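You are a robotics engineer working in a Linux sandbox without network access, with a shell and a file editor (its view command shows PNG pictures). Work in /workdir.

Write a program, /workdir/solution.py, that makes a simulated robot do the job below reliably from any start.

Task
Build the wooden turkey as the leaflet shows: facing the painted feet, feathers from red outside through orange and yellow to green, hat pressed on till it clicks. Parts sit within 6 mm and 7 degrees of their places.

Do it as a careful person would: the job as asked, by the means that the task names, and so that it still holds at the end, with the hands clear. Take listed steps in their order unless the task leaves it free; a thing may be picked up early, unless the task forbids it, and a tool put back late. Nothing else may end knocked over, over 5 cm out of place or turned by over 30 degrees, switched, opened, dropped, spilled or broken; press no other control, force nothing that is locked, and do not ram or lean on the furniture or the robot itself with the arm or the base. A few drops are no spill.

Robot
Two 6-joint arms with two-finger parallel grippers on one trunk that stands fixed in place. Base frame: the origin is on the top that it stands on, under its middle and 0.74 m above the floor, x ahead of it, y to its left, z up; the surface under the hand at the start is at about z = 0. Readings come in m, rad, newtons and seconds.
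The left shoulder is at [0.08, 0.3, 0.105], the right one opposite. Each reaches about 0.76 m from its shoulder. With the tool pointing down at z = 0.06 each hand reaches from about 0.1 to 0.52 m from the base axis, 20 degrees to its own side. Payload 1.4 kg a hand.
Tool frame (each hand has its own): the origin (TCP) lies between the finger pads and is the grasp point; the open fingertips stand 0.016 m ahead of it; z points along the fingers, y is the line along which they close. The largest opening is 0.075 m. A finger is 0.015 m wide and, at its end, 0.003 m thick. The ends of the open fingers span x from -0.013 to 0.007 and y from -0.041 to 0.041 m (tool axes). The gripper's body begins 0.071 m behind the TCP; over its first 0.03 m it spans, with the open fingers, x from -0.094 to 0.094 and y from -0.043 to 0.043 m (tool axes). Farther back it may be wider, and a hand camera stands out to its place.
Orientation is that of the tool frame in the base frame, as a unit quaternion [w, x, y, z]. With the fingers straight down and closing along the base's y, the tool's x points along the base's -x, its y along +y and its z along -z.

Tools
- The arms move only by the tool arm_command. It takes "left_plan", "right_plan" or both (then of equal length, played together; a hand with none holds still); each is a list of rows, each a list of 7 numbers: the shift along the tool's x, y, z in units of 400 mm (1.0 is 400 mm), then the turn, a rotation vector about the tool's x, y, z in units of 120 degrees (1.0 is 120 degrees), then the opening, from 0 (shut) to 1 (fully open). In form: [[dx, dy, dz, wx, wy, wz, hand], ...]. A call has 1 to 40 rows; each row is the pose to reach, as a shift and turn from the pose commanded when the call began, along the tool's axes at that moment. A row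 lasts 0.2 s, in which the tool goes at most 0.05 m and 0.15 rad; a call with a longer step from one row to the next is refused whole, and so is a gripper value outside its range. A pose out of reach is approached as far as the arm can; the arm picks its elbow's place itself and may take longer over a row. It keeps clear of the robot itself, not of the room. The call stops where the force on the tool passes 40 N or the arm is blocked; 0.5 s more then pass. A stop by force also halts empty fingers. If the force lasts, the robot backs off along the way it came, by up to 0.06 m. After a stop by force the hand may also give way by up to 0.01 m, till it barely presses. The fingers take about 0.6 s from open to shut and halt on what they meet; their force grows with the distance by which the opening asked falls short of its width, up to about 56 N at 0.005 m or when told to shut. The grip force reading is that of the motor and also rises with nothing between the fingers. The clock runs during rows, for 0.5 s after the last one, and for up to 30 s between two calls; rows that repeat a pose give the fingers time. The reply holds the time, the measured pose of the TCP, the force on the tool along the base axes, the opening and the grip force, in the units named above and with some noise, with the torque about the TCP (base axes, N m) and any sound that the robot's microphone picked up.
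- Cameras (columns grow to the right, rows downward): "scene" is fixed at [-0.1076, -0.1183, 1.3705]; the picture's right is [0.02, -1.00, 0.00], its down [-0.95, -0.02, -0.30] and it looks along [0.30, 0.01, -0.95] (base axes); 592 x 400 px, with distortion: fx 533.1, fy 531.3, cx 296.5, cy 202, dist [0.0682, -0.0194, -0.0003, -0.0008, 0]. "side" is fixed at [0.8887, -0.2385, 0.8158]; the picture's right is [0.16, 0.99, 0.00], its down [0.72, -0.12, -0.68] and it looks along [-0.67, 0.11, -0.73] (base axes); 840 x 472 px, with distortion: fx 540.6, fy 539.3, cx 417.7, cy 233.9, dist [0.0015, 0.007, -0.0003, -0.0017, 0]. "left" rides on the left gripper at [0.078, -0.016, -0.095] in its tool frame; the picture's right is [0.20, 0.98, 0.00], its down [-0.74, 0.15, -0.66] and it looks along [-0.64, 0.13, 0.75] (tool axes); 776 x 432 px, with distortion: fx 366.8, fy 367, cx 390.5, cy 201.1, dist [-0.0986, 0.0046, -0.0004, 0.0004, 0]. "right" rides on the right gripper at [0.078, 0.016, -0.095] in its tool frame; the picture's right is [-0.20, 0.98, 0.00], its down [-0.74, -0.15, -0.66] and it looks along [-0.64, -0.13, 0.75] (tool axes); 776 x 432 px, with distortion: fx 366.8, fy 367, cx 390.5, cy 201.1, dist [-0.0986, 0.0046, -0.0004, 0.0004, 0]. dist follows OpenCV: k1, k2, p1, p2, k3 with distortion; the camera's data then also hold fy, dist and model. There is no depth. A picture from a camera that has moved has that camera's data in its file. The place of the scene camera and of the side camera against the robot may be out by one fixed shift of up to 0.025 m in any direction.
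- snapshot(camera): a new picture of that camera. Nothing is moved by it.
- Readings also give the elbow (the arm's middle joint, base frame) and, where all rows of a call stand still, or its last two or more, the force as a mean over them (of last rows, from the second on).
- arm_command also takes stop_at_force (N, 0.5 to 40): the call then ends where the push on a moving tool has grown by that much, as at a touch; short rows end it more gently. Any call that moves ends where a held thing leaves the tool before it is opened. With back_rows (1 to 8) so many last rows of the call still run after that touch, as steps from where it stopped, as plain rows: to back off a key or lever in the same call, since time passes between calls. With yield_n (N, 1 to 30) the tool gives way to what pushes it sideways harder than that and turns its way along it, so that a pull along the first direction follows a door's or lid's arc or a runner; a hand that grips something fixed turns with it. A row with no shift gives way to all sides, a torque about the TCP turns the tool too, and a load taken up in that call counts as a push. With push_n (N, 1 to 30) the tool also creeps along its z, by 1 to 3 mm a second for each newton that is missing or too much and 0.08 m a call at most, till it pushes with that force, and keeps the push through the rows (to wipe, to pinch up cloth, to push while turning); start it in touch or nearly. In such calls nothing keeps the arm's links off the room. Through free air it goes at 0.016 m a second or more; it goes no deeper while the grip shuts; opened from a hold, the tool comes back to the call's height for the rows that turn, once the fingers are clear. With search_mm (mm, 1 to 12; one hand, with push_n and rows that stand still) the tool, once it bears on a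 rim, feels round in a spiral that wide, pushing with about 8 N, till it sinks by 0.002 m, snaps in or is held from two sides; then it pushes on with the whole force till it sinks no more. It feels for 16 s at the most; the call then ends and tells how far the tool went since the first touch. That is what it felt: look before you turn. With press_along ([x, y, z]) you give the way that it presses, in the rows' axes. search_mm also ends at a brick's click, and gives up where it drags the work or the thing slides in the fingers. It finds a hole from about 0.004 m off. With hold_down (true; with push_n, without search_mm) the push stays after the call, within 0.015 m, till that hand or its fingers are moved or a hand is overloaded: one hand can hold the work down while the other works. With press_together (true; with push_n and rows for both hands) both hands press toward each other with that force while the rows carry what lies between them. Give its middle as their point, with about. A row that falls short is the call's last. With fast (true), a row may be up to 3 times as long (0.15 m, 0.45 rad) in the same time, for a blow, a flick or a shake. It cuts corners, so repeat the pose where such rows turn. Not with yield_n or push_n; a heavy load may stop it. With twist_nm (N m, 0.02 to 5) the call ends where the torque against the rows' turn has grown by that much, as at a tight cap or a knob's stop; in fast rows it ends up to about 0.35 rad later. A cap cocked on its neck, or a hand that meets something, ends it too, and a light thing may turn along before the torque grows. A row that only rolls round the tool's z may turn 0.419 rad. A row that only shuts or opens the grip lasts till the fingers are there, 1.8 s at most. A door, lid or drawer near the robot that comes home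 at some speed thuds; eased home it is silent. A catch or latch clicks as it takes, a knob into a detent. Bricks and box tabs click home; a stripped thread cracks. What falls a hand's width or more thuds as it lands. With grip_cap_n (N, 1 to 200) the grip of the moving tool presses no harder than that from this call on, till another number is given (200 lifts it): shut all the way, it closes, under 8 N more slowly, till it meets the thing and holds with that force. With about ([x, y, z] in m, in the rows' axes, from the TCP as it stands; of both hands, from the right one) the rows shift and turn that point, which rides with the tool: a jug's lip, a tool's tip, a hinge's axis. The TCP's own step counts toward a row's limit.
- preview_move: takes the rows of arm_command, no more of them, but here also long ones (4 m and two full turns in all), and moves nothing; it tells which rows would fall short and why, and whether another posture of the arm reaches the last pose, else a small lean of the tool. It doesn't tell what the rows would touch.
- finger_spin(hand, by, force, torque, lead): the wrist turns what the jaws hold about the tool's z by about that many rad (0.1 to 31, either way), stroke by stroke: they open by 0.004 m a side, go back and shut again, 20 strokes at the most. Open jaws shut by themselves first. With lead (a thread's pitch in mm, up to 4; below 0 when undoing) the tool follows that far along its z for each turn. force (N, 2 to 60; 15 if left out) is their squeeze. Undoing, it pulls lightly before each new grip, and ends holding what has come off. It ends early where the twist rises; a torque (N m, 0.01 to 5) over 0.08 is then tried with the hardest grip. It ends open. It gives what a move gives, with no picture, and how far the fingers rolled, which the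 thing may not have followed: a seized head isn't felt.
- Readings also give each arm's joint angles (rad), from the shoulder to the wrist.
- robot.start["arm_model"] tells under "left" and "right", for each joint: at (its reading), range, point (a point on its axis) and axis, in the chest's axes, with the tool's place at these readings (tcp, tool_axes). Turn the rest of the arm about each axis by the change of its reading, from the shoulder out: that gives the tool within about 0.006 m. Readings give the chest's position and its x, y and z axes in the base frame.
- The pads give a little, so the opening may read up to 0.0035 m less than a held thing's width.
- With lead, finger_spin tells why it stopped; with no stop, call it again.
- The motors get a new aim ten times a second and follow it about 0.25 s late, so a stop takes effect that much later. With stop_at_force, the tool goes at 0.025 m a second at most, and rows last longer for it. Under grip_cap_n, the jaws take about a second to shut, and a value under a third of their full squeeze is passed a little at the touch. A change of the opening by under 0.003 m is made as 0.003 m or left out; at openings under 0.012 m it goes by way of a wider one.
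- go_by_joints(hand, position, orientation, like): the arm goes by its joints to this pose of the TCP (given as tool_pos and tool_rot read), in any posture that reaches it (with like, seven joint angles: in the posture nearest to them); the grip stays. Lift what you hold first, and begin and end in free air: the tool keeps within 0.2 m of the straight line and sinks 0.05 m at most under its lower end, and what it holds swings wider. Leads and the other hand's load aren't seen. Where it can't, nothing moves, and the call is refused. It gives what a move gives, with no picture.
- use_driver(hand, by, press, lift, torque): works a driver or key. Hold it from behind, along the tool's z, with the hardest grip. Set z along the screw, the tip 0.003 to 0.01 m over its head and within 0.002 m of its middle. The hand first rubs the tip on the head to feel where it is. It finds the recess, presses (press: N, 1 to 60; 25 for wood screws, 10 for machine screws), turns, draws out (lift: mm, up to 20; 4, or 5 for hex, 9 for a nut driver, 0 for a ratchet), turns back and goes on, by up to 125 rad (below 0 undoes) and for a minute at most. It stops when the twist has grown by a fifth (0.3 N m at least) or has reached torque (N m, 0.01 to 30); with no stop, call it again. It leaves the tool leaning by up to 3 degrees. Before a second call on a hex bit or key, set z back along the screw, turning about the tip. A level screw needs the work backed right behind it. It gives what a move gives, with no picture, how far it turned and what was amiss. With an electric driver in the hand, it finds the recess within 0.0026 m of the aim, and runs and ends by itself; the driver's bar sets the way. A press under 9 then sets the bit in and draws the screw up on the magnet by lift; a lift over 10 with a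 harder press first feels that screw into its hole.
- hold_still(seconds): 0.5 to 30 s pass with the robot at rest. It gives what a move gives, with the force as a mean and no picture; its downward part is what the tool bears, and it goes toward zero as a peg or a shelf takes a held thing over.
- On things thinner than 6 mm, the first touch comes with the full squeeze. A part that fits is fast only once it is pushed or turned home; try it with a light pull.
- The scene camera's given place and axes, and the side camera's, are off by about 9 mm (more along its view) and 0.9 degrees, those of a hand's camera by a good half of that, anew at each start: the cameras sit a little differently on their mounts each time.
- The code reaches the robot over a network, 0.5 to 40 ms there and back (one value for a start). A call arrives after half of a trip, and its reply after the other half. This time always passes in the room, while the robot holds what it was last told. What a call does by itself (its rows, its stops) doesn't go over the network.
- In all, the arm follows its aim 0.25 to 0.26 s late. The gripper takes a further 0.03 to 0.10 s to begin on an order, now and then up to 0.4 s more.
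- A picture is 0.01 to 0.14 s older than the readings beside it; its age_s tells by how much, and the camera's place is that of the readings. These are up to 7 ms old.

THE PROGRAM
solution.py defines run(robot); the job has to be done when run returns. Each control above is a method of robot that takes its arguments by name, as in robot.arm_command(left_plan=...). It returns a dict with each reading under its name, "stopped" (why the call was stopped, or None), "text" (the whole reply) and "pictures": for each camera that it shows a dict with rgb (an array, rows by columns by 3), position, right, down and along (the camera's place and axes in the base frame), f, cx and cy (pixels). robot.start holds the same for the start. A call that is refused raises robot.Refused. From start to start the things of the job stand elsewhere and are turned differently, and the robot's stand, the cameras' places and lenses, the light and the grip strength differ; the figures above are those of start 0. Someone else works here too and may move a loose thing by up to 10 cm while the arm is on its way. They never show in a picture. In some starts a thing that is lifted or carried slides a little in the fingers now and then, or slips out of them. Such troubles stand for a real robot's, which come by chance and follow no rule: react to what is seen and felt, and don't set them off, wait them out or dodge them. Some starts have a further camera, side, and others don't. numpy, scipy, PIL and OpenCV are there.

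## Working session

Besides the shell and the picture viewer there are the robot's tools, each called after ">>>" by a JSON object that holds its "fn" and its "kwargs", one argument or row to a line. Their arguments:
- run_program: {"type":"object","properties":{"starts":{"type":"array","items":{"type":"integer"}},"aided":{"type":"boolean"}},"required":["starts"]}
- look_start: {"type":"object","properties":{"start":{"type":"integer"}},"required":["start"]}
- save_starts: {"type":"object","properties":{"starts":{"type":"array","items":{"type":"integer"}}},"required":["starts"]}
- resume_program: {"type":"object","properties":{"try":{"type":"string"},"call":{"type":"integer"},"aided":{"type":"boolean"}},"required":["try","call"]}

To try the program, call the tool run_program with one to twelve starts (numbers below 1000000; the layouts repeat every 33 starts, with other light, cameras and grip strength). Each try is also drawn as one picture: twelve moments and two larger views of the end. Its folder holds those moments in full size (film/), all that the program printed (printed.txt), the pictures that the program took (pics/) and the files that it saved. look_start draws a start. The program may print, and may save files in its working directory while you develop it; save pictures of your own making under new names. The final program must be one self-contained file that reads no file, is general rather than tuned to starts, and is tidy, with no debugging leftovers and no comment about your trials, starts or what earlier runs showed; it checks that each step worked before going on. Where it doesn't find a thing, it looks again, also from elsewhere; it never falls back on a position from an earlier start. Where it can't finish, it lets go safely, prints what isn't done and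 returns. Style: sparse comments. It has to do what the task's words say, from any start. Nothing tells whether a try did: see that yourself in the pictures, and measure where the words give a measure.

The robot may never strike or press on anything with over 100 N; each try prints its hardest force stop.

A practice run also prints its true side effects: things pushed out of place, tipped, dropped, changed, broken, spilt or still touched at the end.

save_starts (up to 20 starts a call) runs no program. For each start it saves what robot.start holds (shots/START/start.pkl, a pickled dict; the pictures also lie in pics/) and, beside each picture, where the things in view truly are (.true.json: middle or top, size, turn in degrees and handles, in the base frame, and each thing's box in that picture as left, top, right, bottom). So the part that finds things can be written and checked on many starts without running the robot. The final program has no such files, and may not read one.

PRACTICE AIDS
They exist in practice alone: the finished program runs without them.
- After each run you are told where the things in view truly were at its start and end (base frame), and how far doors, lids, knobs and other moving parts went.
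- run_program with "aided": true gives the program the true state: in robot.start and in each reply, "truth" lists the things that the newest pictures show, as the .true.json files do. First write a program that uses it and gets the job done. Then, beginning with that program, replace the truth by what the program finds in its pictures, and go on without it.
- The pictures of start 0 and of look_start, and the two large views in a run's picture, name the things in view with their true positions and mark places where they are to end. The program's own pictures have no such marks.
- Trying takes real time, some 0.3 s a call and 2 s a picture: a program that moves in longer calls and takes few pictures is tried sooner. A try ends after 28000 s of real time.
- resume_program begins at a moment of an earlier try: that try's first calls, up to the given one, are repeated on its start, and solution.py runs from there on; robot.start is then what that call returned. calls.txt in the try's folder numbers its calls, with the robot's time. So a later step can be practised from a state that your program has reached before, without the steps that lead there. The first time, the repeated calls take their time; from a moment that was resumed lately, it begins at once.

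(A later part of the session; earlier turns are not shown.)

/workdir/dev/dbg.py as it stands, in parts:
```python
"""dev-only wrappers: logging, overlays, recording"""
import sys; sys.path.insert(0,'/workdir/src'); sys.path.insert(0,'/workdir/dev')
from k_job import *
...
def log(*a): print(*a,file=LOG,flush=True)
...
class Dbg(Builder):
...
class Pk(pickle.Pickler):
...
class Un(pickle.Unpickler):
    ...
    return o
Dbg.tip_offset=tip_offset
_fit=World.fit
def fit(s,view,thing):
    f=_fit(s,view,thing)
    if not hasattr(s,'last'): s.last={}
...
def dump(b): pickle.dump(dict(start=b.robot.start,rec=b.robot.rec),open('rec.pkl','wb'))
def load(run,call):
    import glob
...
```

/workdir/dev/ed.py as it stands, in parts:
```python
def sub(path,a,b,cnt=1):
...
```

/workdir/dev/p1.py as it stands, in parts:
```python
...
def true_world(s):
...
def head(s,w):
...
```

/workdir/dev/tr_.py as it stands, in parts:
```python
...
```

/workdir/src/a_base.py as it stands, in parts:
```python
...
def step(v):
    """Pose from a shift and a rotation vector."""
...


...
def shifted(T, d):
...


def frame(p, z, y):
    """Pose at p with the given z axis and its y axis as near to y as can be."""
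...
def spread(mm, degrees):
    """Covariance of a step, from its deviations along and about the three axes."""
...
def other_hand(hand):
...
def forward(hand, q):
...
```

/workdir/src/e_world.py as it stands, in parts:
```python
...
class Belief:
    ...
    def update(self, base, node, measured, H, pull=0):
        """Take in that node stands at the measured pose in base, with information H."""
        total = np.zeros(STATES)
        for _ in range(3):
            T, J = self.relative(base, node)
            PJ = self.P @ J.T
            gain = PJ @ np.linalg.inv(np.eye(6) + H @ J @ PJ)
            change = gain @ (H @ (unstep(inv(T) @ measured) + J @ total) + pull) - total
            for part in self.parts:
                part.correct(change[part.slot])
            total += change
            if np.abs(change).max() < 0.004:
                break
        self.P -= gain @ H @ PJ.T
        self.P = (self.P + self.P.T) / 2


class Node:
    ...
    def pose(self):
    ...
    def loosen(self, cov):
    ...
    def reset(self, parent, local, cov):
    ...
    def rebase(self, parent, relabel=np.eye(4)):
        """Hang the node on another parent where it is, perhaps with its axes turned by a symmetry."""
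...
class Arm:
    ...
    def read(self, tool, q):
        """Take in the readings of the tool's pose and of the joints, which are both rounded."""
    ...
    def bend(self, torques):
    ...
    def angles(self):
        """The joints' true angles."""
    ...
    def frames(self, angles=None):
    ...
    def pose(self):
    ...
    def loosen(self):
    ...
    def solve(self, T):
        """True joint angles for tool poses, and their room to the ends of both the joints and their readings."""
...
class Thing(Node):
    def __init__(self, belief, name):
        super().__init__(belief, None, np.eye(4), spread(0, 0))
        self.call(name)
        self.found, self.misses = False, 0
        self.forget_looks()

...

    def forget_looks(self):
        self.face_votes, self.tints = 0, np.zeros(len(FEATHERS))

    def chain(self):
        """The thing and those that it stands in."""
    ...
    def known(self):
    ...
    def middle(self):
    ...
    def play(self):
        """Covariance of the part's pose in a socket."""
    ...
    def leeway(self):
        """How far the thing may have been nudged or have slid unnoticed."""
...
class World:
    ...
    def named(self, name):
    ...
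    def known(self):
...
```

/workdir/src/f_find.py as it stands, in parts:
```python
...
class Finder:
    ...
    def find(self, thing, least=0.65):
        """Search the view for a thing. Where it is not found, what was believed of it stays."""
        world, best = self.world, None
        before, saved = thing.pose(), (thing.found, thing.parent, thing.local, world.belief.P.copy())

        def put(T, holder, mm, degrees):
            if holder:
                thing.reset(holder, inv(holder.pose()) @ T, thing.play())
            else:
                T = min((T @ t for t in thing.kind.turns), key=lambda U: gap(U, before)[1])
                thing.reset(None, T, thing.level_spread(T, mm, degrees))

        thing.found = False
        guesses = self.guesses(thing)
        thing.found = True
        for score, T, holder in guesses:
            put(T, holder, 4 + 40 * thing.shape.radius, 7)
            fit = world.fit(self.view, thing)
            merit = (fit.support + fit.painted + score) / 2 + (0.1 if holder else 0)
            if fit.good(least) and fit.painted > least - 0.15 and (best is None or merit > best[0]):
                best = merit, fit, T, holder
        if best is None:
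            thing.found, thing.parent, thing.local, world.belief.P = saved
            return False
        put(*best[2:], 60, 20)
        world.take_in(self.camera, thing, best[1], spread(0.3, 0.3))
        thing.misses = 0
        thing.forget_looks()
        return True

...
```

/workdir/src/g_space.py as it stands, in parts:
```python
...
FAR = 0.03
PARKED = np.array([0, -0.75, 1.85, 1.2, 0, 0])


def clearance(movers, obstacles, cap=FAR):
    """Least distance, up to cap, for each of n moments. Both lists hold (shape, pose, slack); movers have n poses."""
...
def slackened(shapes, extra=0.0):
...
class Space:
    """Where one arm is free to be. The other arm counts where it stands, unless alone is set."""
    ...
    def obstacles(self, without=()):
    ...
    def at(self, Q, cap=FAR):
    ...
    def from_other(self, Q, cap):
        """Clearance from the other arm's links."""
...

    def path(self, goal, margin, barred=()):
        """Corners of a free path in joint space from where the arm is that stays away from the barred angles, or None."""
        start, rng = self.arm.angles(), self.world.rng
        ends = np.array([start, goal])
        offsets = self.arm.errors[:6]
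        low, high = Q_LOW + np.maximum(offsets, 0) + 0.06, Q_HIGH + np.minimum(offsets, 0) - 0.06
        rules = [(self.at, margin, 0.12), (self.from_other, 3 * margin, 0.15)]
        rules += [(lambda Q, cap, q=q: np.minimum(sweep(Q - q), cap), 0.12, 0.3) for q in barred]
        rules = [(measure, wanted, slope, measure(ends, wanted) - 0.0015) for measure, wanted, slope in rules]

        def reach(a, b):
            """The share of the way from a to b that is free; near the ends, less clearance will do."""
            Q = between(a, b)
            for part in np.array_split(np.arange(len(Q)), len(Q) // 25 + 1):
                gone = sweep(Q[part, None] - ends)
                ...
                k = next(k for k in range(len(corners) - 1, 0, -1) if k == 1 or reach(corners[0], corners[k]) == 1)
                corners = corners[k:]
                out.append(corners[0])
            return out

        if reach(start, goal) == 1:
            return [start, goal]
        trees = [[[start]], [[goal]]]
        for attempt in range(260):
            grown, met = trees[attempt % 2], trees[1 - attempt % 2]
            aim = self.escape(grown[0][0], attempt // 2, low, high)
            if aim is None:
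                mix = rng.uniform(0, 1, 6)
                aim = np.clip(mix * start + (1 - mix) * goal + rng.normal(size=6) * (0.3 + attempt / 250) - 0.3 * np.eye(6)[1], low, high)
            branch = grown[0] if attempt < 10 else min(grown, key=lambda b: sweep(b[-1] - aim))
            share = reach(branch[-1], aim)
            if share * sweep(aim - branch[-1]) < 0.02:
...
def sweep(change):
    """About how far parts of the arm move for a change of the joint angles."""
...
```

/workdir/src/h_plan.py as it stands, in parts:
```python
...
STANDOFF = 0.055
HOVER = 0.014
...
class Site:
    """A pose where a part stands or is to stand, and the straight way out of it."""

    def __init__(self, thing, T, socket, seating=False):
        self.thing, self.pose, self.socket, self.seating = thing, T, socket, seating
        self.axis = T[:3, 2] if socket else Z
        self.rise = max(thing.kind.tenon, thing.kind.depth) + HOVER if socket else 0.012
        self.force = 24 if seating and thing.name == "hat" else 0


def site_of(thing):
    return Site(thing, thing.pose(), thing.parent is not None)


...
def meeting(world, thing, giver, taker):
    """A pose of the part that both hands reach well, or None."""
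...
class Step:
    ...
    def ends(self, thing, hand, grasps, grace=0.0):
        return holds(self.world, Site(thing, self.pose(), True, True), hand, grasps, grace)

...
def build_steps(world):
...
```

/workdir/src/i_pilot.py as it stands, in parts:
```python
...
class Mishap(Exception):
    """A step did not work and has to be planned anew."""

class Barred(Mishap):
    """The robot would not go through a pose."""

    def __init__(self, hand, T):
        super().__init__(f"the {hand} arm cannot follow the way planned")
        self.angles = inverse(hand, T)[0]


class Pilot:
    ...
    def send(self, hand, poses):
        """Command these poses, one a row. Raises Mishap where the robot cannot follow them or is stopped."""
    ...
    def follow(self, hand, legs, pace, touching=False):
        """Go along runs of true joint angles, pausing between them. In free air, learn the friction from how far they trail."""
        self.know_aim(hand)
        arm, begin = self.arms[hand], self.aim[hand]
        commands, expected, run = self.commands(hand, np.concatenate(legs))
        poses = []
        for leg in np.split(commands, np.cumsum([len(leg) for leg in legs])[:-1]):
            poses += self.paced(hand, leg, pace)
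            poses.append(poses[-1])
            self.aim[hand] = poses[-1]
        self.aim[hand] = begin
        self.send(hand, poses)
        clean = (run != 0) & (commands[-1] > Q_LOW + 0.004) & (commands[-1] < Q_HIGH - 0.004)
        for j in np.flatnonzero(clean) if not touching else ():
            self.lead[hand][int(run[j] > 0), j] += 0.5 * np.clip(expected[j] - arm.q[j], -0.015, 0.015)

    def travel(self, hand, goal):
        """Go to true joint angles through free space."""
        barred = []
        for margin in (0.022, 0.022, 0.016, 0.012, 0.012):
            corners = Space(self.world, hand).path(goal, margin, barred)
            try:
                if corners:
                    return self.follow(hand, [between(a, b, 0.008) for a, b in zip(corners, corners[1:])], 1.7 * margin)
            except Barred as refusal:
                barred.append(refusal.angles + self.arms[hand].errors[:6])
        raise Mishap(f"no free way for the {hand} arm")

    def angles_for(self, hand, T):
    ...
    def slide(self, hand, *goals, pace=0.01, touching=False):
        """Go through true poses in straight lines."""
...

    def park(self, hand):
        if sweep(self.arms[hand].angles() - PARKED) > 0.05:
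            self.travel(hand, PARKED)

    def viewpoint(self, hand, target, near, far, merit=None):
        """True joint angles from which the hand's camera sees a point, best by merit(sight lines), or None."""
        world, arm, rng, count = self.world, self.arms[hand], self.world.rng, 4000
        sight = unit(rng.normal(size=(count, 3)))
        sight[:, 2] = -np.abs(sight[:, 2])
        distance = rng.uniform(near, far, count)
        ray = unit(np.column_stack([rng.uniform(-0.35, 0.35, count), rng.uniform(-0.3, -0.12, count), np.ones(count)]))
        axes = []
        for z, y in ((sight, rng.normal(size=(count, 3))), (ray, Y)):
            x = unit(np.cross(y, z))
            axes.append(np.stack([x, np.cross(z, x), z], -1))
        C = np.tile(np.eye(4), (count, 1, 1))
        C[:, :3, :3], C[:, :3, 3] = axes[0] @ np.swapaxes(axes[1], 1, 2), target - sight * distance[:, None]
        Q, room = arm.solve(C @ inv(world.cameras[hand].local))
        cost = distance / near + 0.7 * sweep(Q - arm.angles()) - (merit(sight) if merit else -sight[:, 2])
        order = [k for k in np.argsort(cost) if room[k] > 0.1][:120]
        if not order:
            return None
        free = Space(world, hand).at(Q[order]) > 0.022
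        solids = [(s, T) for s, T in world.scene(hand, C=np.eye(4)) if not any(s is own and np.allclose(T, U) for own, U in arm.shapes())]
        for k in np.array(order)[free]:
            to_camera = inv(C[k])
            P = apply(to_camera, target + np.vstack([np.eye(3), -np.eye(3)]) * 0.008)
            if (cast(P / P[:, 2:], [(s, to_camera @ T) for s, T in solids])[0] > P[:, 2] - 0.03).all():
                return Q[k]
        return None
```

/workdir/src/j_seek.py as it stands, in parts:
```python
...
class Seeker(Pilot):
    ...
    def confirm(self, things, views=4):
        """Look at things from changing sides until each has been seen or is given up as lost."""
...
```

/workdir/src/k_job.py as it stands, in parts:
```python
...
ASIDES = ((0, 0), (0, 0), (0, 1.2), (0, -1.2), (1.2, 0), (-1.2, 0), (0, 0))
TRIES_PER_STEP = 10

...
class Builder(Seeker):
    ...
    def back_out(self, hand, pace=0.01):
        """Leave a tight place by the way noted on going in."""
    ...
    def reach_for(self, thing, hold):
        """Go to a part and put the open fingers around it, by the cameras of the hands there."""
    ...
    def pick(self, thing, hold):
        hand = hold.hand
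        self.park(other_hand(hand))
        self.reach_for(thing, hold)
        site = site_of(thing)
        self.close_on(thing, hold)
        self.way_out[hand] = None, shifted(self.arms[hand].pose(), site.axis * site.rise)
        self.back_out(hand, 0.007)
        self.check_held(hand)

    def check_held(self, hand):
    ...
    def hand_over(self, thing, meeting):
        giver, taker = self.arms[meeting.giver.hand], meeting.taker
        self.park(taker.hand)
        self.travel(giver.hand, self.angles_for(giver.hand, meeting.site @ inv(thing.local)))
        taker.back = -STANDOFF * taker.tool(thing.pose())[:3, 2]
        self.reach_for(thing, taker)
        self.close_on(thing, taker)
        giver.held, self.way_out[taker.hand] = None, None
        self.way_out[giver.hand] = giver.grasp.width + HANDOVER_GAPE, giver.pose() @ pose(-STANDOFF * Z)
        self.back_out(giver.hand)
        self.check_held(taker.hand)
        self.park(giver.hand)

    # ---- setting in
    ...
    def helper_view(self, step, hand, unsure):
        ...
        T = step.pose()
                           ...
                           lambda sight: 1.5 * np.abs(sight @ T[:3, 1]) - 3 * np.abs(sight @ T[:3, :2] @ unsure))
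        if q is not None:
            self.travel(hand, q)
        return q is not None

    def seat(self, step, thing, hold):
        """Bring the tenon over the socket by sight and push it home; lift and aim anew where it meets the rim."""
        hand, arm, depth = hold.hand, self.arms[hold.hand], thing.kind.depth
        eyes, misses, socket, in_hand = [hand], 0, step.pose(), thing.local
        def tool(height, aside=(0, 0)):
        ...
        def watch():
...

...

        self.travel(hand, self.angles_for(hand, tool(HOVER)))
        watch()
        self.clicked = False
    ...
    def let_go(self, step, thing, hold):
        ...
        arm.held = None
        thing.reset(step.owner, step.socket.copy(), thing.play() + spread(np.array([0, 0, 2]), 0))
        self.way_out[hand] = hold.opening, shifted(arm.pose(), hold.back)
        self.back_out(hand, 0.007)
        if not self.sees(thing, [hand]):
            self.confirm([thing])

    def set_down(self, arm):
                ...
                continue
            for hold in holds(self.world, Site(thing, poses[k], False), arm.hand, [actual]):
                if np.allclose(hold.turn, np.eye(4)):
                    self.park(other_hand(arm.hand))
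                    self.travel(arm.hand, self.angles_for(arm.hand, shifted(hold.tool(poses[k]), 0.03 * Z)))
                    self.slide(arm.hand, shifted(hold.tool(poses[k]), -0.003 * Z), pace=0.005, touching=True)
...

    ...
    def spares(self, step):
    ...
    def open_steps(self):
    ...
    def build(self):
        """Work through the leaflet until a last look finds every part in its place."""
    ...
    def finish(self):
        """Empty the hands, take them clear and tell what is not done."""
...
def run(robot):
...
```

```bash
cd /workdir; cat dev/p2.py dev/pkit.py dev/p1.py | cut -c1-220; cat dev/ed.py
```

```text
from p1 import *
for s in map(int,sys.argv[1:]):
    w=true_world(s); t0=time.time(); line=head(s,w); placed=[]
    for st in build_steps(w):
        ts=[t for t in w.named(st.name) if t not in placed]; r=st.route_from_rest(ts)
        line+=f' {st.name[:2]}:'+('NONE' if r is None else f'{r.first.hand[0].upper()}{">"*len(r.meetings)}{r.cost:.1f}'); t=r.thing if r else ts[0]
        t.reset(st.owner,st.socket,t.play()); placed.append(t)
    print(line,f'{time.time()-t0:.0f}s',flush=True)
import sys; sys.path.insert(0,'/workdir/src')
from b_shapes import *
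G=dict(
 stand=dict(ty=45,tw=81.5,td=17,by=-15,bw=41.2,bd=25.2,fx=21,f0=-38,f1=-50,f2=-73.5,ftx=13.5,fty=-68.5,fw=2.5,X=100,Y=80,H=26),
 rack=dict(bx=-1,by=0,bw=41.2,bd=25.2,hx=85,hy=75,hw=11,hd=8,X=115,Y=100,H=26),
 quiver=dict(X=105,Y=65,H=22),
 tail=dict(r=65,c=35,t=24,a1=18,a2=36,a3=54,sw=11,sd=7.5,tw=80,td=16),
 body=dict(r=50,c=42,t=36,tw=40,td=24,tl=14,a=58,sw=11,sd=7.5,hw=11,hd=9),
 hat=dict(rb=22,hb=3,r0=14,r1=12,h=30,b1=10),
 head=dict(r=21,c=52.5,top=70.7,t=16,n0=8,n1=10.7,pr=4,ph=80,tw=9.5,td=8,tl=19.5,ex=8.5,ez=58,er=5),
 wing=dict(x0=-5,x1=-10,z1=4.5,x2=-12.5,z2=10.5,x3=-11,z3=22.5,x4=0,z4=31.5,x5=27,z5=31.6,x6=45,z6=25,x7=62,z7=13,x8=53,z8=4.8,x9=30,t=6,pw=10,pl=21,
    s=5,a0=23,a1=25.8,ax=42,az=18,b0=14.7,b1=17.7,bx=47,bz=13.6,c0=6.5,c1=9.7,cx=51,cz=9),
 feather=dict(x0=5,x1=14,z1=60,x2=16.2,z2=80,x3=16.4,z3=95,x4=13.2,z4=110,x5=8,z5=120,z6=124,t=6,qw=10,ql=18,r0=12,rw=2,d0=88,d1=98.5,d2=114,dw=5))
def stand(g):
    s=Shape().add(box((-g['X'],g['X']),(-g['Y'],g['Y']),(0,g['H'])),'stand')
    s.mark(at(0,g['ty'],g['H']),oblong(g['tw'],g['td']),'stand',-1).mark(at(0,g['by'],g['H']),oblong(g['bw'],g['bd']),'stand',-1)
    for x in (-g['fx'],g['fx']):
        w=g['fw']
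        s.mark(at(x,0,g['H']),stroke((0,g['f0']),(0,g['f1']+2),w,w),'stand',1).mark(at(x,0,g['H']),stroke((0,g['f1']-6),(0,g['f2']),w,w),'stand',1)
        for k in (-1,1):
            a=np.array([0,g['f1']]); b=np.array([k*g['ftx'],g['fty']])
            s.mark(at(x,0,g['H']),stroke(a+0.3*(b-a),b,w,w),'stand',1)
    return s.done()
def rack(g):
    s=Shape().add(box((-g['X'],g['X']),(-g['Y'],g['Y']),(0,g['H'])),'pine')
    return s.mark(at(g['bx'],g['by'],g['H']),oblong(g['bw'],g['bd']),'pine',-1).mark(at(g['hx'],g['hy'],g['H']),oblong(g['hw'],g['hd']),'pine',-1).done()
def quiver(g): return Shape().add(box((-g['X'],g['X']),(-g['Y'],g['Y']),(0,g['H'])),'pine').done()
def tail(g):
    s=Shape().add(plate([(g['r'],0),(-g['r'],0)]+arc(g['r'],g['c'],-90,90,41),g['t']),'pine').add(tenon(g['tw'],g['td'],14,1),'pine')
    for a in (0,g['a1'],g['a2'],g['a3'],-g['a1'],-g['a2'],-g['a3']):
        s.mark(at(0,0,g['c'],a)@at(0,0,g['r']),oblong(g['sw'],g['sd']),'pine',-1)
    return s.done()
def body(g):
    a=math.degrees(math.acos(-g['c']/g['r']))
    s=Shape().add(plate(arc(g['r'],g['c'],-a,a,61),g['t']),'body').add(tenon(g['tw'],g['td'],g['tl'],1),'body')
    for a in (g['a'],-g['a']): s.mark(at(0,0,g['c'],a)@at(0,0,g['r']),oblong(g['sw'],g['sd']),'body',-1)
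    return s.mark(at(0,0,g['c']+g['r']),oblong(g['hw'],g['hd']),'body',-1).done()
def hat(g):
    s=Shape().add(drum((g['rb'],0),(g['rb'],g['hb'])),'black').add(drum((g['r0'],g['hb']),(g['r1'],g['h'])),'black')
    return s.done()
def head(g):
    a=math.degrees(math.acos((g['top']-g['c'])/g['r']))
    s=Shape().add(plate(arc(g['r'],g['c'],a,360-a,31),g['t']),'head').add(plate(mirrored([(g['n0'],0),(g['n1'],35)]),g['t']),'head')
    s.add(tenon(g['tw'],g['td'],g['tl'],1),'head').add(drum((g['pr'],g['top']),(g['pr'],g['ph']),count=16),'wing')
    for k in (-1,1): s.mark(face(-g['t']/2),np.array(arc(g['er'],g['ez'],0,330,12))+[k*g['ex'],0],'head',1,2.5)
    return s.done()
def wing(g):
    s=Shape().add(plate([(g['x0'],0),(g['x9'],0)]+[(g[f'x{i}'],g[f'z{i}']) for i in range(1,9)],g['t']),'wing').add(tenon(g['pw'],g['t'],g['pl'],1),'wing')
    for y in (-1,1):
        for c in 'abc':
            a,b,t=np.array([(g['s'],g[c+'0']),(g['s'],g[c+'1']),(g[c+'x'],g[c+'z'])])
            s.mark(face(y*g['t']/2),[a,b,t],'wing',-1,2)
    return s.done()
def feather(g,paint='orange'):
    s=Shape().add(plate(mirrored([(g['x0'],0)]+[(g[f'x{i}'],g[f'z{i}']) for i in range(1,6)]+[(0,g['z6'])]),g['t']),paint).add(tenon(g['qw'],g['t'],g['ql'],1),paint)
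    for y in (-1,1):
        s.mark(face(y*g['t']/2),stroke((0,g['r0']),(0,g['d0']),g['rw'],g['rw']),paint,1)
        s.mark(face(y*g['t']/2),mirrored([(0,g['d0']),(g['dw'],g['d1']),(0,g['d2'])]),paint,1,4)
    return s.done()
def make(n,G):
    if n in('red','orange','yellow','green'): return feather(G['feather'],n)
    return globals()[n](G[n])
def group(n): return 'feather' if n in('red','orange','yellow','green') else n
ALL=['stand','rack','quiver','tail','body','hat','head','wing','red','orange','yellow','green']
from dv import *
from h_plan import *
import tr_
def true_world(s):
    S=pickle.load(open(f'/workdir/shots/{s}/start.pkl','rb')); w=World(S); T=tr_.things(s)
    for u in T:
        t=[t for t in w.named(tname(u)) if not t.found][0]
        R=rot(Z*rad(u['yaw']))
        if u['tilt']>30: R=R@rot(X*rad(-90 if t.name=='head' and u['tilt']>88 else u['tilt']))
        t.reset(None,pose(u['centre'],R)@pose(-t.shape.middle),spread(1,1)); t.found=True
    if not w.named('rack')[0].found:
        t=w.named('rack')[0]; t.reset(None,w.named('tail')[0].pose()@inv(at(-40,75,26)),spread(1,1)); t.found=True
    if not w.named('quiver')[0].found:
        t=w.named('quiver')[0]; g=w.named('green')[0].pose(); t.reset(None,g@inv(at(-54,-42,21)),spread(1,1)); t.found=True
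    if not w.named('leaflet')[0].found:
        t=w.named('leaflet')[0]; c=w.named('stand')[0].middle(); t.reset(None,pose([max(0.6,c[0]+0.27),c[1],0],rot(-Z*rad(90))),spread(1,1)); t.found=True
    for t in w.things:
        if t.name in('tail','wing'): t.rebase(w.named('rack')[0])
        if t.name in FEATHERS: t.rebase(w.named('quiver')[0])
    for h,a in w.arms.items(): a.read(forward(h,PARKED),PARKED)
    return w
def head(s,w):
    st=w.named('stand')[0].pose(); return f'{s:2d} ({st[0,3]:.2f},{st[1,3]:.2f},{math.degrees(math.atan2(st[1,0],st[0,0])):4.0f})'
if __name__=='__main__':
  for s in map(int,sys.argv[1:]) if len(sys.argv)>1 else tr_.ss:
    w=true_world(s); t0=time.time(); line=head(s,w); placed=[]
    for st in build_steps(w):
        t=[t for t in w.named(st.name) if t not in placed][0]
        site=Site(t,st.pose(),True,True); out=[]
        for h in HANDS:
            hs=holds(w,site,h,t.kind.grasps); out.append(f'{len(hs)}'+(f'/{hs[0].cost:.1f}' if hs else ''))
        line+=f' {st.name[:2]}:'+(','.join(out) if out!=['0','0'] else 'NONE')
        t.reset(st.owner,st.socket,t.play()); placed.append(t)
    print(line,f'{time.time()-t0:.0f}s',flush=True)
def sub(path,a,b,cnt=1):
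    path='/workdir/'+path; s=open(path).read(); assert a in s,(path,a[:70]); open(path,'w').write(s.replace(a,b,cnt))
def between(path,a,b,new):
    path='/workdir/'+path; s=open(path).read(); i=s.index(a); j=s.index(b,i+1) if b else len(s); open(path,'w').write(s[:i]+new+s[j:])
```

```bash
cd /workdir; cat > /tmp/e1.py <<'E'
import sys; sys.path.insert(0,'/workdir/dev')
from ed import *
# idle arm
sub('src/g_space.py',"PARKED = np.array([0, -0.75, 1.85, 1.2, 0, 0])","""PARKED = np.array([0, -0.75, 1.85, 1.2, 0, 0])
RAISED = np.array([0, -0.75, 1.1, 0.4, 0, 0])""")
sub('src/i_pilot.py',"""    def park(self, hand):
        if sweep(self.arms[hand].angles() - PARKED) > 0.05:
            self.travel(hand, PARKED)
""","""    def park(self, hand, posture=PARKED):
        if sweep(self.arms[hand].angles() - posture) > 0.05:
            self.travel(hand, posture)

    def make_way(self, hand, *poses):
        \"\"\"Put the other arm out of the way of this one, as it stands and as it will stand at these poses.\"\"\"
        arm, idle = self.arms[hand], self.arms[other_hand(hand)]
        shapes = slackened(arm.shapes(np.array([arm.angles()] + [arm.solve(T)[0] for T in poses])))
        rests = np.array([rest + np.eye(6)[0] * out * Q_SIGN[hand][0] for out in (0, 0.7) for rest in (PARKED, RAISED)])
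        rests = rests[(Space(self.world, idle.hand, alone=True).at(rests) > 0.02) | (rests[:, 0] == 0)]
        apart = np.array([clearance(shapes, slackened(idle.shapes(q)), 0.09).min() for q in rests])
        self.park(idle.hand, rests[np.argmax(apart - 0.01 * sweep(rests - idle.angles()))])
""")
sub('src/i_pilot.py',"""        for j in np.flatnonzero(clean) if not touching else ():
            self.lead[hand][int(run[j] > 0), j] += 0.5 * np.clip(expected[j] - arm.q[j], -0.015, 0.015)
""","""        if touching:
            return
        if gap(arm.pose(), arm.frames(legs[-1][-1])[6])[0] > 0.016:
            self.retrace(hand, [begin] + poses)
            raise Mishap(f"the {hand} arm is held up")
        for j in np.flatnonzero(clean) if pace < 0.008 else ():
            self.lead[hand][int(run[j] > 0), j] += 0.3 * np.clip(expected[j] - arm.q[j], -0.012, 0.012)

    def retrace(self, hand, poses):
        \"\"\"Go back along these commanded poses till the hand is well short of where it met something.\"\"\"
        reached = forward(hand, self.arms[hand].q)
        distances = np.array([gap(T, reached)[0] for T in poses])
        before = np.flatnonzero(distances[:distances.argmin()] > 0.05)
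        self.send(hand, poses[before[-1] if len(before) else 0:][::-1])
        for thing in self.world.known():
            thing.misses += np.linalg.norm(thing.middle() - reached[:3, 3]) < 0.25 and not isinstance(thing.parent, Arm)
""")
sub('src/k_job.py',"""        hand = hold.hand
        self.park(other_hand(hand))
        self.reach_for(thing, hold)
        site = site_of(thing)
        self.close_on(thing, hold)
        self.way_out[hand] = None, shifted(self.arms[hand].pose(), site.axis * site.rise)
        self.back_out(hand, 0.007)
        self.check_held(hand)
""","""        hand, site = hold.hand, site_of(thing)
        self.make_way(hand, *(shifted(hold.tool(site.pose), away) for away in (0, hold.back, site.axis * site.rise)))
        self.reach_for(thing, hold)
        site, holder = site_of(thing), thing.parent
        self.close_on(thing, hold)
        self.way_out[hand] = None, shifted(self.arms[hand].pose(), site.axis * site.rise)
        if holder:
            self.draw_out(hand, site, holder)
        else:
            self.back_out(hand, 0.007)
        self.check_held(hand)

    def draw_out(self, hand, site, holder):
        \"\"\"Pull a part from its socket. A part that leans binds there and lifts the holder, which weighs the hand down.\"\"\"
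        arm = self.arms[hand]
        thing, pivot = arm.held, pose(-Z * arm.held.kind.tenon / 2)
        seat = (thing.pose() @ pivot)[:3, 3]
        for lean in LEANS:
            now = thing.pose() @ pivot
            upright = frame(now[:3, 3] + site.axis * (site.axis @ (seat - now[:3, 3])), site.axis, now[:3, 1])
            start = upright @ pose(R=rot(np.radians([*lean, 0]))) @ inv(pivot) @ inv(thing.local)
            for goals in ([start, shifted(start, site.axis * site.rise)], [shifted(start, site.axis * (site.rise + 0.006))]):
                self.slide(hand, *goals, pace=0.006, touching=True)
                if self.shortfall(hand, goals[-1], site.axis) < 0.005:
                    self.way_out[hand] = None
                    return
            for shaken in holder.chain():
                shaken.loosen(shaken.leeway())
        self.slide(hand, start, pace=0.006, touching=True)
        arm.held = None
        thing.rebase(holder)
        self.way_out[hand] = arm.grasp.width + 0.01, arm.pose() @ pose(-STANDOFF * Z)
        raise Mishap(f"the {thing.name} sticks in the {holder.name}")

    def shortfall(self, hand, goal, axis):
        return (goal[:3, 3] - self.arms[hand].pose()[:3, 3]) @ axis
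""")
sub('src/k_job.py',"TRIES_PER_STEP = 10","LEANS = ((0, 0), (0, 0), (1.5, 0), (-1.5, 0), (0, 2.5), (0, -2.5))\nTRIES_PER_STEP = 10")
sub('src/k_job.py',"""        self.park(taker.hand)
        self.travel(giver.hand, self.angles_for(giver.hand, meeting.site @ inv(thing.local)))
""","""        self.make_way(giver.hand, meeting.site @ inv(thing.local))
        self.travel(giver.hand, self.angles_for(giver.hand, meeting.site @ inv(thing.local)))
""")
sub('src/k_job.py',"""        self.check_held(taker.hand)
        self.park(giver.hand)
""","""        self.check_held(taker.hand)
""")
sub('src/k_job.py',"""        self.travel(hand, self.angles_for(hand, tool(HOVER)))
        watch()""","""        self.make_way(hand, tool(HOVER), tool(-depth), shifted(tool(-depth), hold.back))
        self.travel(hand, self.angles_for(hand, tool(HOVER)))
        watch()""")
sub('src/k_job.py',"""                    self.park(other_hand(arm.hand))
""","""                    self.make_way(arm.hand, hold.tool(poses[k]))
""")
sub('src/k_job.py',"""        for _ in range(3):
            self.confirm([t for t in self.spares(step) if t.name == "head" and not t.face_votes], 1)
""","""        for _ in range(3 * (step.name == "head")):
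            self.confirm([t for t in self.spares(step) if not t.face_votes], 1)
""")
sub('src/h_plan.py',"""    def __init__(self, thing, T, socket, seating=False):
        self.thing, self.pose, self.socket, self.seating = thing, T, socket, seating
        self.axis = T[:3, 2] if socket else Z
        self.rise = max(thing.kind.tenon, thing.kind.depth) + HOVER if socket else 0.012
""","""    def __init__(self, thing, T, socket=None, seating=False):
        self.thing, self.pose, self.seating = thing, T, seating
        self.axis = Z if socket is None else socket[:3, 2]
        self.rise = 0.012 if socket is None else max(thing.kind.tenon, thing.kind.depth) + HOVER
""")
sub('src/h_plan.py',"Site(thing, thing.pose(), thing.parent is not None)","Site(thing, thing.pose(), thing.parent and thing.parent.pose() @ thing.socket)")
sub('src/h_plan.py',"Site(thing, self.pose(), True, True)","Site(thing, self.pose(), self.pose(), True)")
sub('src/k_job.py',"Site(thing, poses[k], False)","Site(thing, poses[k])")
sub('src/e_world.py',"""        self.found, self.misses = False, 0
""","""        self.found, self.misses, self.socket = False, 0, None
""")
sub('src/e_world.py',"""    def forget_looks(self):""","""    def stand_in(self, holder, socket):
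        self.socket = socket
        self.reset(holder, socket, self.play())

    def forget_looks(self):""")
sub('src/f_find.py',"thing.reset(holder, inv(holder.pose()) @ T, thing.play())","thing.stand_in(holder, inv(holder.pose()) @ T)")
sub('src/f_find.py',"(thing.found, thing.parent, thing.local, world.belief.P.copy())","(thing.found, thing.parent, thing.local, thing.socket, world.belief.P.copy())")
sub('src/f_find.py',"thing.found, thing.parent, thing.local, world.belief.P = saved","thing.found, thing.parent, thing.local, thing.socket, world.belief.P = saved")
sub('src/k_job.py',"""        thing.reset(step.owner, step.socket.copy(), thing.play() + spread(np.array([0, 0, 2]), 0))
""","""        thing.stand_in(step.owner, step.socket)
        thing.loosen(spread(np.array([0, 0, 2]), 0))
""")
sub('dev/p1.py',"""        if t.name in('tail','wing'): t.rebase(w.named('rack')[0])
        if t.name in FEATHERS: t.rebase(w.named('quiver')[0])""","""        if t.name in('tail','wing'): t.rebase(w.named('rack')[0]); t.socket=t.local
        if t.name in FEATHERS: t.rebase(w.named('quiver')[0]); t.socket=t.local""")
sub('dev/dbg.py',"Dbg.tip_offset=tip_offset","""Dbg.tip_offset=tip_offset
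def shortfall(s,hand,goal,axis):
    o=Builder.shortfall(s,hand,goal,axis); log(f'    shortfall call {s.robot.n} {o*1000:.1f} F',s.reply.get(hand+'_wrist_force')); return o
Dbg.shortfall=shortfall""")
E
python3 /tmp/e1.py; cat > dev/sim.py <<'E'
"""kinematic dry run of the whole job on true layouts"""
import os,sys; os.chdir('/tmp'); sys.path.insert(0,'/workdir/dev')
from p1 import *
from k_job import *
import traceback
np.set_printoptions(precision=1,suppress=True,linewidth=250)
class R:
    class Refused(Exception): pass
class Fake(Builder):
    def __init__(s,n):
        s.robot=R(); R.start=pickle.load(open(f'/workdir/shots/{n}/start.pkl','rb')); Builder.__init__(s,s.robot)
        s.world=true_world(n); s.arms=s.world.arms; s.steps=build_steps(s.world); s.notes=[]; s.rows=0; s.line=head(n,s.world); s.n=n
        s.world.named('head')[0].face_votes=1
    def look(s,camera,only=None): s.seen={t:True for t in s.world.things}
    def scan(s,v): pass
    def know_aim(s,h): pass
    def relax(s,h): pass
    def press(s,*a): s.clicked=True
    def set_fingers(s,h,w):
        a=s.arms[h]; a.width=w if w else s.closing.grasp.width-0.001
    def close_on(s,t,h): s.closing=h; super().close_on(t,h)
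    def follow(s,hand,legs,pace,touching=False):
        a=s.arms[hand]; Q=np.concatenate(legs); s.rows+=sweep(np.diff(Q,axis=0)).sum()
        sp=Space(s.world,hand); o=clearance(slackened(a.shapes(Q))[8:],slackened(sp.other.shapes()),0.1).min()
        if o<0.02: s.notes.append(f'[arms {o*1000:.0f} {traceback.extract_stack()[-3].name}]')
        for _ in range(3): a.read(forward(hand,q:=Q[-1]-a.bend(a.torques)-a.slack),q)
    def hand_over(s,t,m): s.line+='>'; super().hand_over(t,m)
    def carry_out(s,st):
        s.line+=' '+st.name[:2]
        try: super().carry_out(st)
        except Mishap as e:
            s.line+='!'; s.notes.append(f'{st.name}: {e} in {[f.name for f in traceback.extract_tb(e.__traceback__)[2:]]}'); raise
    def travel(s,hand,goal):
        try: super().travel(hand,goal)
        except Mishap:
            from dbg import Pk
            Pk(open(f'/tmp/nofree_{s.n}_{len(s.notes)}.pkl','wb')).dump((s.world,hand,goal)); raise
if __name__=='__main__':
  import builtins; P=print
  for n in map(int,sys.argv[1:]):
    b=Fake(n); t0=time.time(); builtins.print=lambda *a,**k:None
    try: b.build(); b.finish()
    except Exception: b.notes.append(traceback.format_exc())
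    P(b.line,'OPEN' if b.open_steps() else '',f'{time.time()-t0:.0f}s sweep {b.rows:.0f}',*dict.fromkeys(b.notes),flush=True)
E
(timeout 560 python3 dev/sim.py 0 2 4 6 > /tmp/sa.txt 2>&1 &) ; timeout 560 python3 dev/sim.py 1 3 5 8; sleep 5; cat /tmp/sa.txt
```

```text
Traceback (most recent call last):
  File "/workdir/dev/sim.py", line 3, in <module>
    from p1 import *
  File "/workdir/dev/p1.py", line 3, in <module>
    import tr_
  File "/workdir/dev/tr_.py", line 2, in <module>
    ss=sorted(int(s) for s in os.listdir('../shots'))
                              ~~~~~~~~~~^^^^^^^^^^^^
FileNotFoundError: [Errno 2] No such file or directory: '../shots'Traceback (most recent call last):
  File "/workdir/dev/sim.py", line 3, in <module>
    from p1 import *
  File "/workdir/dev/p1.py", line 3, in <module>
    import tr_
  File "/workdir/dev/tr_.py", line 2, in <module>
    ss=sorted(int(s) for s in os.listdir('../shots'))
                              ~~~~~~~~~~^^^^^^^^^^^^
FileNotFoundError: [Errno 2] No such file or directory: '../shots'
```

```bash
cd /workdir; sed -i "s#'\.\./shots#'/workdir/shots#g" dev/tr_.py; export OMP_NUM_THREADS=1 OPENBLAS_NUM_THREADS=1; (timeout 560 python3 dev/sim.py 0 2 4 6 > /tmp/sa.txt 2>&1 &) ; timeout 560 python3 dev/sim.py 1 3 5 8; sleep 5; cat /tmp/sa.txt
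```

```text
 1 (0.40,-0.16, -68) ta bo! bo! bo! bo! bo! bo! bo! bo! bo! bo! bo! OPEN 99s sweep 6 body: no free way for the left arm in ['fetch', 'pick', 'make_way', 'park', 'travel', 'travel']
 3 (0.24,-0.16, -87) ta bo wi wi>! wi! wi! wi! wi! wi! wi! wi! wi! wi! wi! OPEN 91s sweep 17 wing: no free way for the right arm in ['seat', 'make_way', 'park', 'travel', 'travel']
 5 (0.34,-0.22,-177) ta bo! bo! bo! bo! bo! bo! bo! bo! bo! bo! bo! OPEN 81s sweep 5 body: no free way for the left arm in ['fetch', 'pick', 'make_way', 'park', 'travel', 'travel']
 8 (0.35,-0.09, -38) ta! ta! ta! ta! ta! ta! ta! ta! ta! ta! ta! OPEN 68s sweep 3 tail: no free way for the left arm in ['seat', 'make_way', 'park', 'travel', 'travel']
 0 (0.33,-0.11, 173) ta bo wi wi>>! wi! wi! wi! wi! wi! wi! wi! wi! wi! wi! OPEN 101s sweep 16 [arms 17 seat] [arms 17 back_out] wing: no free way for the left arm in ['seat', 'make_way', 'park', 'travel', 'travel']
 2 (0.37,-0.12,   2) ta bo wi>>! wi>! wi>! wi>! wi>! wi>! wi>! wi>! wi>! wi>! wi>! OPEN 90s sweep 10 wing: no free way for the right arm in ['hand_over', 'hand_over', 'make_way', 'park', 'travel', 'travel']
 4 (0.35,-0.21, -15) ta bo>! bo! bo! bo! bo! bo! bo! bo! bo! bo! bo! OPEN 83s sweep 6 body: no free way for the right arm in ['seat', 'make_way', 'park', 'travel', 'travel']
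```

```bash
cd /workdir; sed -i 's/RAISED = .*/RAISED = np.array([0, -0.35, 1.0, 0.4, 0, 0])/' src/g_space.py; sed -i 's/slackened(idle.shapes(q)), 0.09)/slackened(idle.shapes(q)), 0.07)/' src/i_pilot.py; export OMP_NUM_THREADS=1 OPENBLAS_NUM_THREADS=1; (timeout 560 python3 dev/sim.py 0 2 4 6 > /tmp/sa.txt 2>&1 &) ; timeout 560 python3 dev/sim.py 1 3 5 8; sleep 5; cat /tmp/sa.txt
```

```text
 1 (0.40,-0.16, -68) ta bo wi>> wi he> ha re re or or ye ye gr  68s sweep 63 [arms 19 back_out] [arms 20 travel]
 3 (0.24,-0.16, -87) ta bo wi wi> he> ha re re or or> ye ye gr>  50s sweep 59 [arms 6 back_out] [arms 6 travel]
 5 (0.34,-0.22,-177) ta bo wi wi>> he> ha re>> re or or ye ye gr  43s sweep 66 [arms -5 travel] [arms -5 seat] [arms 0 sinks] [arms 4 sinks] [arms 6 seat] [arms 6 back_out] [arms 6 travel]
 8 (0.35,-0.09, -38) ta bo wi> wi he>> ha re re> or or> ye ye gr  48s sweep 55
 0 (0.33,-0.11, 173) ta bo wi wi>> he ha re>> re or or! or! or! or ye ye gr  78s sweep 62 [arms 17 seat] [arms 17 back_out] orange: no free way for the right arm in ['seat', 'helper_view', 'travel', 'travel'] [arms 12 back_out] [arms 12 travel]
 2 (0.37,-0.12,   2) ta bo wi>> wi he>> ha re re>> or or ye ye gr  48s sweep 69 [arms 18 back_out] [arms 18 sinks] [arms 15 sinks] [arms 7 seat] [arms 7 back_out]
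 4 (0.35,-0.21, -15) ta bo> wi>> wi he ha re re> or or! or> ye ye gr  73s sweep 65 [arms 8 back_out] [arms 8 travel] [arms 18 seat] [arms 18 back_out] orange: no free way for the left arm in ['fetch', 'pick', 'reach_for', 'travel', 'travel'] [arms 13 back_out]
wi! OPEN 103s sweep 14 wing: no free way for the left arm in ['seat', 'make_way', 'park', 'travel', 'travel']
```

```bash
cd /workdir; cat /tmp/sa.txt | tail -2; ls -t /tmp/nofree* | head -8; cat > dev/j5.py <<'E'
import sys,glob,os; os.chdir('/tmp'); sys.path.insert(0,'/workdir/dev')
from dbg import *
for f in sys.argv[1:]:
    w,hand,goal=Un(open(f,'rb')).load(); arm=w.arms[hand]; sp=Space(w,hand)
    print(f,hand,'q',np.degrees(arm.angles()),'goal',np.degrees(goal),'other',np.degrees(sp.other.angles()),'held',arm.held and arm.held.name)
    names=['slab','pole','foot','e0','e1','back']+[f'o{i}' for i in range(11)]+[t.name for t in sp.things]
    for Q in (arm.angles()[None],goal[None]):
        shapes=slackened(arm.shapes(Q)); out=f'  at {sp.at(Q)*1000} other {sp.from_other(Q,0.1)*1000} '
        for n,o in zip(names,sp.obstacles()):
            c=np.array([clearance([s],[o],0.05)[0]*1000 for s in shapes])
            if min(c)<22: out+=f' {n}:{c.argmin()}={c.min():.0f}'
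        print(out)
    for m in (0.022,0.012):
        r=[]; t=time.time()
        for _ in range(3): p=sp.path(goal,m); r.append(p and len(p))
        print('  ',m,r,f'{(time.time()-t)/3:.1f}s')
E
python3 dev/j5.py $(ls -t /tmp/nofree_0_* | head -3) $(ls -t /tmp/nofree_4_* | head -1) $(ls -t /tmp/nofree_6_* | head -1)
```

```text
 4 (0.35,-0.21, -15) ta bo> wi>> wi he ha re re> or or! or> ye ye gr  73s sweep 65 [arms 8 back_out] [arms 8 travel] [arms 18 seat] [arms 18 back_out] orange: no free way for the left arm in ['fetch', 'pick', 'reach_for', 'travel', 'travel'] [arms 13 back_out]
wi! OPEN 103s sweep 14 wing: no free way for the left arm in ['seat', 'make_way', 'park', 'travel', 'travel']
/tmp/nofree_4_4.pkl
/tmp/nofree_0_4.pkl
/tmp/nofree_0_3.pkl
/tmp/nofree_0_2.pkl
/tmp/nofree_6_11.pkl
/tmp/nofree_6_10.pkl
/tmp/nofree_6_9.pkl
/tmp/nofree_8_10.pkl
/tmp/nofree_0_4.pkl right q [ -0.  -20.1  57.3  22.9  -0.   -0. ] goal [  -1.4  -31.7  109.7   68.7  -29.3 -110.1] other [-84.1  31.2  57.5  68.5 -59.4 -64. ] held None
  at [29.5] other [31.5] 
  at [24.2] other [26.2] 
   0.022 [None, None, None] 2.1s
   0.012 [None, None, None] 2.1s
/tmp/nofree_0_3.pkl right q [ -0.  -20.1  57.3  22.9  -0.   -0. ] goal [ -3.4 -20.8 113.6  77.7 -34.6 -15.4] other [-84.1  31.2  57.5  68.5 -59.4 -64. ] held None
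  at [29.5] other [31.5] 
  at [23.] other [25.] 
   0.022 [None, None, None] 2.3s
   0.012 [None, None, None] 2.1s
/tmp/nofree_0_2.pkl right q [ -0.  -20.1  57.3  22.9  -0.   -0. ] goal [ -2.  -24.9 111.4  67.3 -32.9 -64.2] other [-84.1  31.2  57.5  68.5 -59.4 -64. ] held None
  at [29.5] other [31.5] 
  at [23.9] other [25.9] 
   0.022 [None, None, None] 2.1s
   0.012 [None, None, None] 2.0s
/tmp/nofree_4_4.pkl left q [-39.   29.8  72.6  52.   55.3  88.3] goal [ 12.3  20.2 102.4  82.8  38.5 -52.7] other [  0.  -43.  106.   68.8   0.   -0. ] held None
  at [30.] other [100.] 
  at [12.8] other [100.]  e1:10=13 orange:2=14
   0.022 [None, None, None] 1.5s
   0.012 [None, 3, None] 1.4s
/tmp/nofree_6_11.pkl left q [-40.7  -2.6 115.2 -37.1  -5.6 -82.4] goal [  0.  -43.   63.   22.9   0.    0. ] other [  5.3  -5.9 107.9 -21.5 -50.9  82.8] held None
  at [25.] other [45.2] 
  at [-1000.] other [100.] 
   0.022 [None, None, None] 1.3s
   0.012 [None, None, None] 1.2s
```

```bash
cd /workdir; cat > /tmp/e2.py <<'E'
import sys; sys.path.insert(0,'/workdir/dev')
from ed import *
sub('src/g_space.py',"def path(self, goal, margin, barred=()):","def path(self, goal, margin, growth, barred):")
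sub('src/g_space.py',"rules = [(self.at, margin, 0.12), (self.from_other, 3 * margin, 0.15)]","rules = [(self.at, margin, growth), (self.from_other, 3 * margin, 1.25 * growth)]")
sub('src/g_space.py',"for attempt in range(260):","for attempt in range(400):")
sub('src/i_pilot.py',"""        for margin in (0.022, 0.022, 0.016, 0.012, 0.012):
            corners = Space(self.world, hand).path(goal, margin, barred)""","""        for margin, growth in ((0.022, 0.12), (0.022, 0.06), (0.016, 0.06), (0.016, 0.03), (0.012, 0.015), (0.009, 0.005)):
            corners = Space(self.world, hand).path(goal, margin, growth, barred)""")
sub('src/i_pilot.py',"""        free = Space(world, hand).at(Q[order]) > 0.022
""","""        space = Space(world, hand)
        free = (space.at(Q[order]) > 0.022) & (space.from_other(Q[order], 0.07) > 0.06)
""")
sub('src/k_job.py',"""        if q is not None:
            self.travel(hand, q)
        return q is not None
""","""        try:
            if q is not None:
                self.travel(hand, q)
        except NoWay:
            return False
        return q is not None
""")
sub('src/i_pilot.py',"""class Barred(Mishap):""","""class NoWay(Mishap):
    \"\"\"No free path was found; nothing has been touched.\"\"\"


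class Barred(Mishap):""")
sub('src/i_pilot.py','raise Mishap(f"no free way','raise NoWay(f"no free way')
sub('src/k_job.py',"""        self.way_out[hand] = hold.opening, shifted(arm.pose(), hold.back)
        self.back_out(hand, 0.007)
        if not""","""        self.way_out[hand] = hold.opening, shifted(arm.pose(), hold.back)
        self.set_fingers(hand, hold.opening)
        self.make_way(hand, self.way_out[hand][1])
        self.back_out(hand, 0.007)
        if not""")
sub('dev/j5.py',"p=sp.path(goal,m)","p=sp.path(goal,m,0.03,[])")
E
python3 /tmp/e2.py; pkill -f dev/sim.py; rm /tmp/nofree*; export OMP_NUM_THREADS=1 OPENBLAS_NUM_THREADS=1; (timeout 1500 python3 dev/sim.py 0 4 6 9 10 11 12 13 14 15 16 17 18 20 > /tmp/sa.txt 2>&1 &) ; (timeout 1500 python3 dev/sim.py 5 2 21 22 23 24 25 27 28 29 30 40 52 > /tmp/sb.txt 2>&1 &); sleep 570; cat /tmp/sa.txt /tmp/sb.txt
```

```text
 0 (0.33,-0.11, 173) ta bo wi wi>> he ha re>> re or or ye ye gr  34s sweep 59 [arms 12 back_out] [arms 12 travel]
 4 (0.35,-0.21, -15) ta bo> wi>> wi he ha re re> or or> ye ye gr  57s sweep 65 [arms 13 back_out] [arms 19 travel]
 6 (0.36,-0.16, 128) ta bo wi wi>> he ha re re or or ye ye gr  31s sweep 60
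 9 (0.33,-0.17, 142) ta bo wi wi>> he ha re re or or ye ye gr  41s sweep 64
10 (0.37,-0.18, -57) ta bo wi>> wi he>> ha re re or or ye ye gr  28s sweep 61
11 (0.36,-0.20,  -8) ta bo wi>> wi he>> ha re re>> or or> ye ye gr  34s sweep 70 [arms 20 seat] [arms 18 sinks] [arms 17 sinks] [arms 16 seat] [arms 16 back_out]
12 (0.38,-0.15, 118) ta bo wi>> wi he ha re re or or ye ye gr  32s sweep 59 [arms 3 travel] [arms 3 reach_for] [arms 2 reach_for] [arms -4 draw_out] [arms 9 travel] [arms 5 travel]
13 (0.31,-0.17,  85) ta bo wi>> wi he ha re re or>> or ye ye gr  79s sweep 68
14 (0.21,-0.06,  71) ta bo wi>> wi he> ha re> re or>> or ye ye gr  47s sweep 58
15 (0.41,-0.08,-150) ta bo wi wi>> he ha re>> re or or ye ye gr  29s sweep 62
16 (0.24,-0.11, -32) ta bo wi>> wi he>> ha re> re> or or> ye ye gr  57s sweep 65 [arms 17 reach_for] [arms 18 draw_out]
17 (0.28,-0.17, 162) ta bo wi wi>> he ha re>> re or or ye ye gr  39s sweep 60 [arms 15 travel] [arms 15 seat] [arms 18 sinks] [arms 16 seat] [arms 16 back_out] [arms 17 travel]
18 (0.24,-0.04,   4) ta bo wi> wi he>> ha re> re> or> or ye ye gr  27s sweep 59
 5 (0.34,-0.22,-177) ta bo wi wi>> he> ha re>> re or or ye ye gr  33s sweep 64 [arms -5 travel] [arms -5 seat] [arms 0 sinks] [arms 4 sinks] [arms 6 seat] [arms 6 back_out] [arms 6 travel]
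 2 (0.37,-0.12,   2) ta bo wi>> wi he>> ha re re>> or or ye ye gr  59s sweep 64
21 (0.29,-0.13, -83) ta bo wi wi>> he> ha re re> or or> ye ye>> gr  45s sweep 69
22 (0.32,-0.14, -81) ta bo wi wi>> he> ha re re>> or or>> ye ye>> gr>>  52s sweep 82
23 (0.32,-0.17, 166) ta bo wi wi>> he ha re>>> re or or ye>> ye gr  39s sweep 70 [arms 10 travel] [arms 4 seat] [arms 3 sinks] [arms 1 seat] [arms 1 back_out] [arms 9 travel] [arms 9 seat] [arms 16 sinks] [arms 19 sinks] [arms -13 back_out] [arms -12 travel]
24 (0.31,-0.24, -90) ta bo wi wi>> he> ha re re or or ye ye gr  26s sweep 58 [arms 18 sinks] [arms 16 sinks] [arms 9 seat] [arms 9 back_out] [arms 15 travel]
25 (0.41,0.22, 179) ta bo wi wi> he ha re> re or or ye ye gr  58s sweep 63
27 (0.33,-0.22, 170) ta bo wi wi>> he ha re>> re or or ye>> ye gr  32s sweep 66 [arms 3 travel]
28 (0.33,-0.18,-178) ta bo wi wi>> he ha re>> re or or ye ye gr  34s sweep 64 [arms -31 travel] [arms -31 seat] [arms -27 sinks] [arms -23 sinks] [arms -21 seat] [arms -17 travel] [arms -12 back_out] [arms 13 travel]
29 (0.32,0.27,  88) ta bo wi wi>> he> ha re re or or>> ye ye gr>>  39s sweep 76
30 (0.23,0.04,  22) ta bo wi> wi>> he>> ha re> re or or ye ye gr  31s sweep 64 [arms 7 travel] [arms 7 reach_for] [arms 16 reach_for]
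40 (0.18,-0.00, 116) ta bo wi> wi he ha re> re or> or ye>> ye gr  74s sweep 72
```

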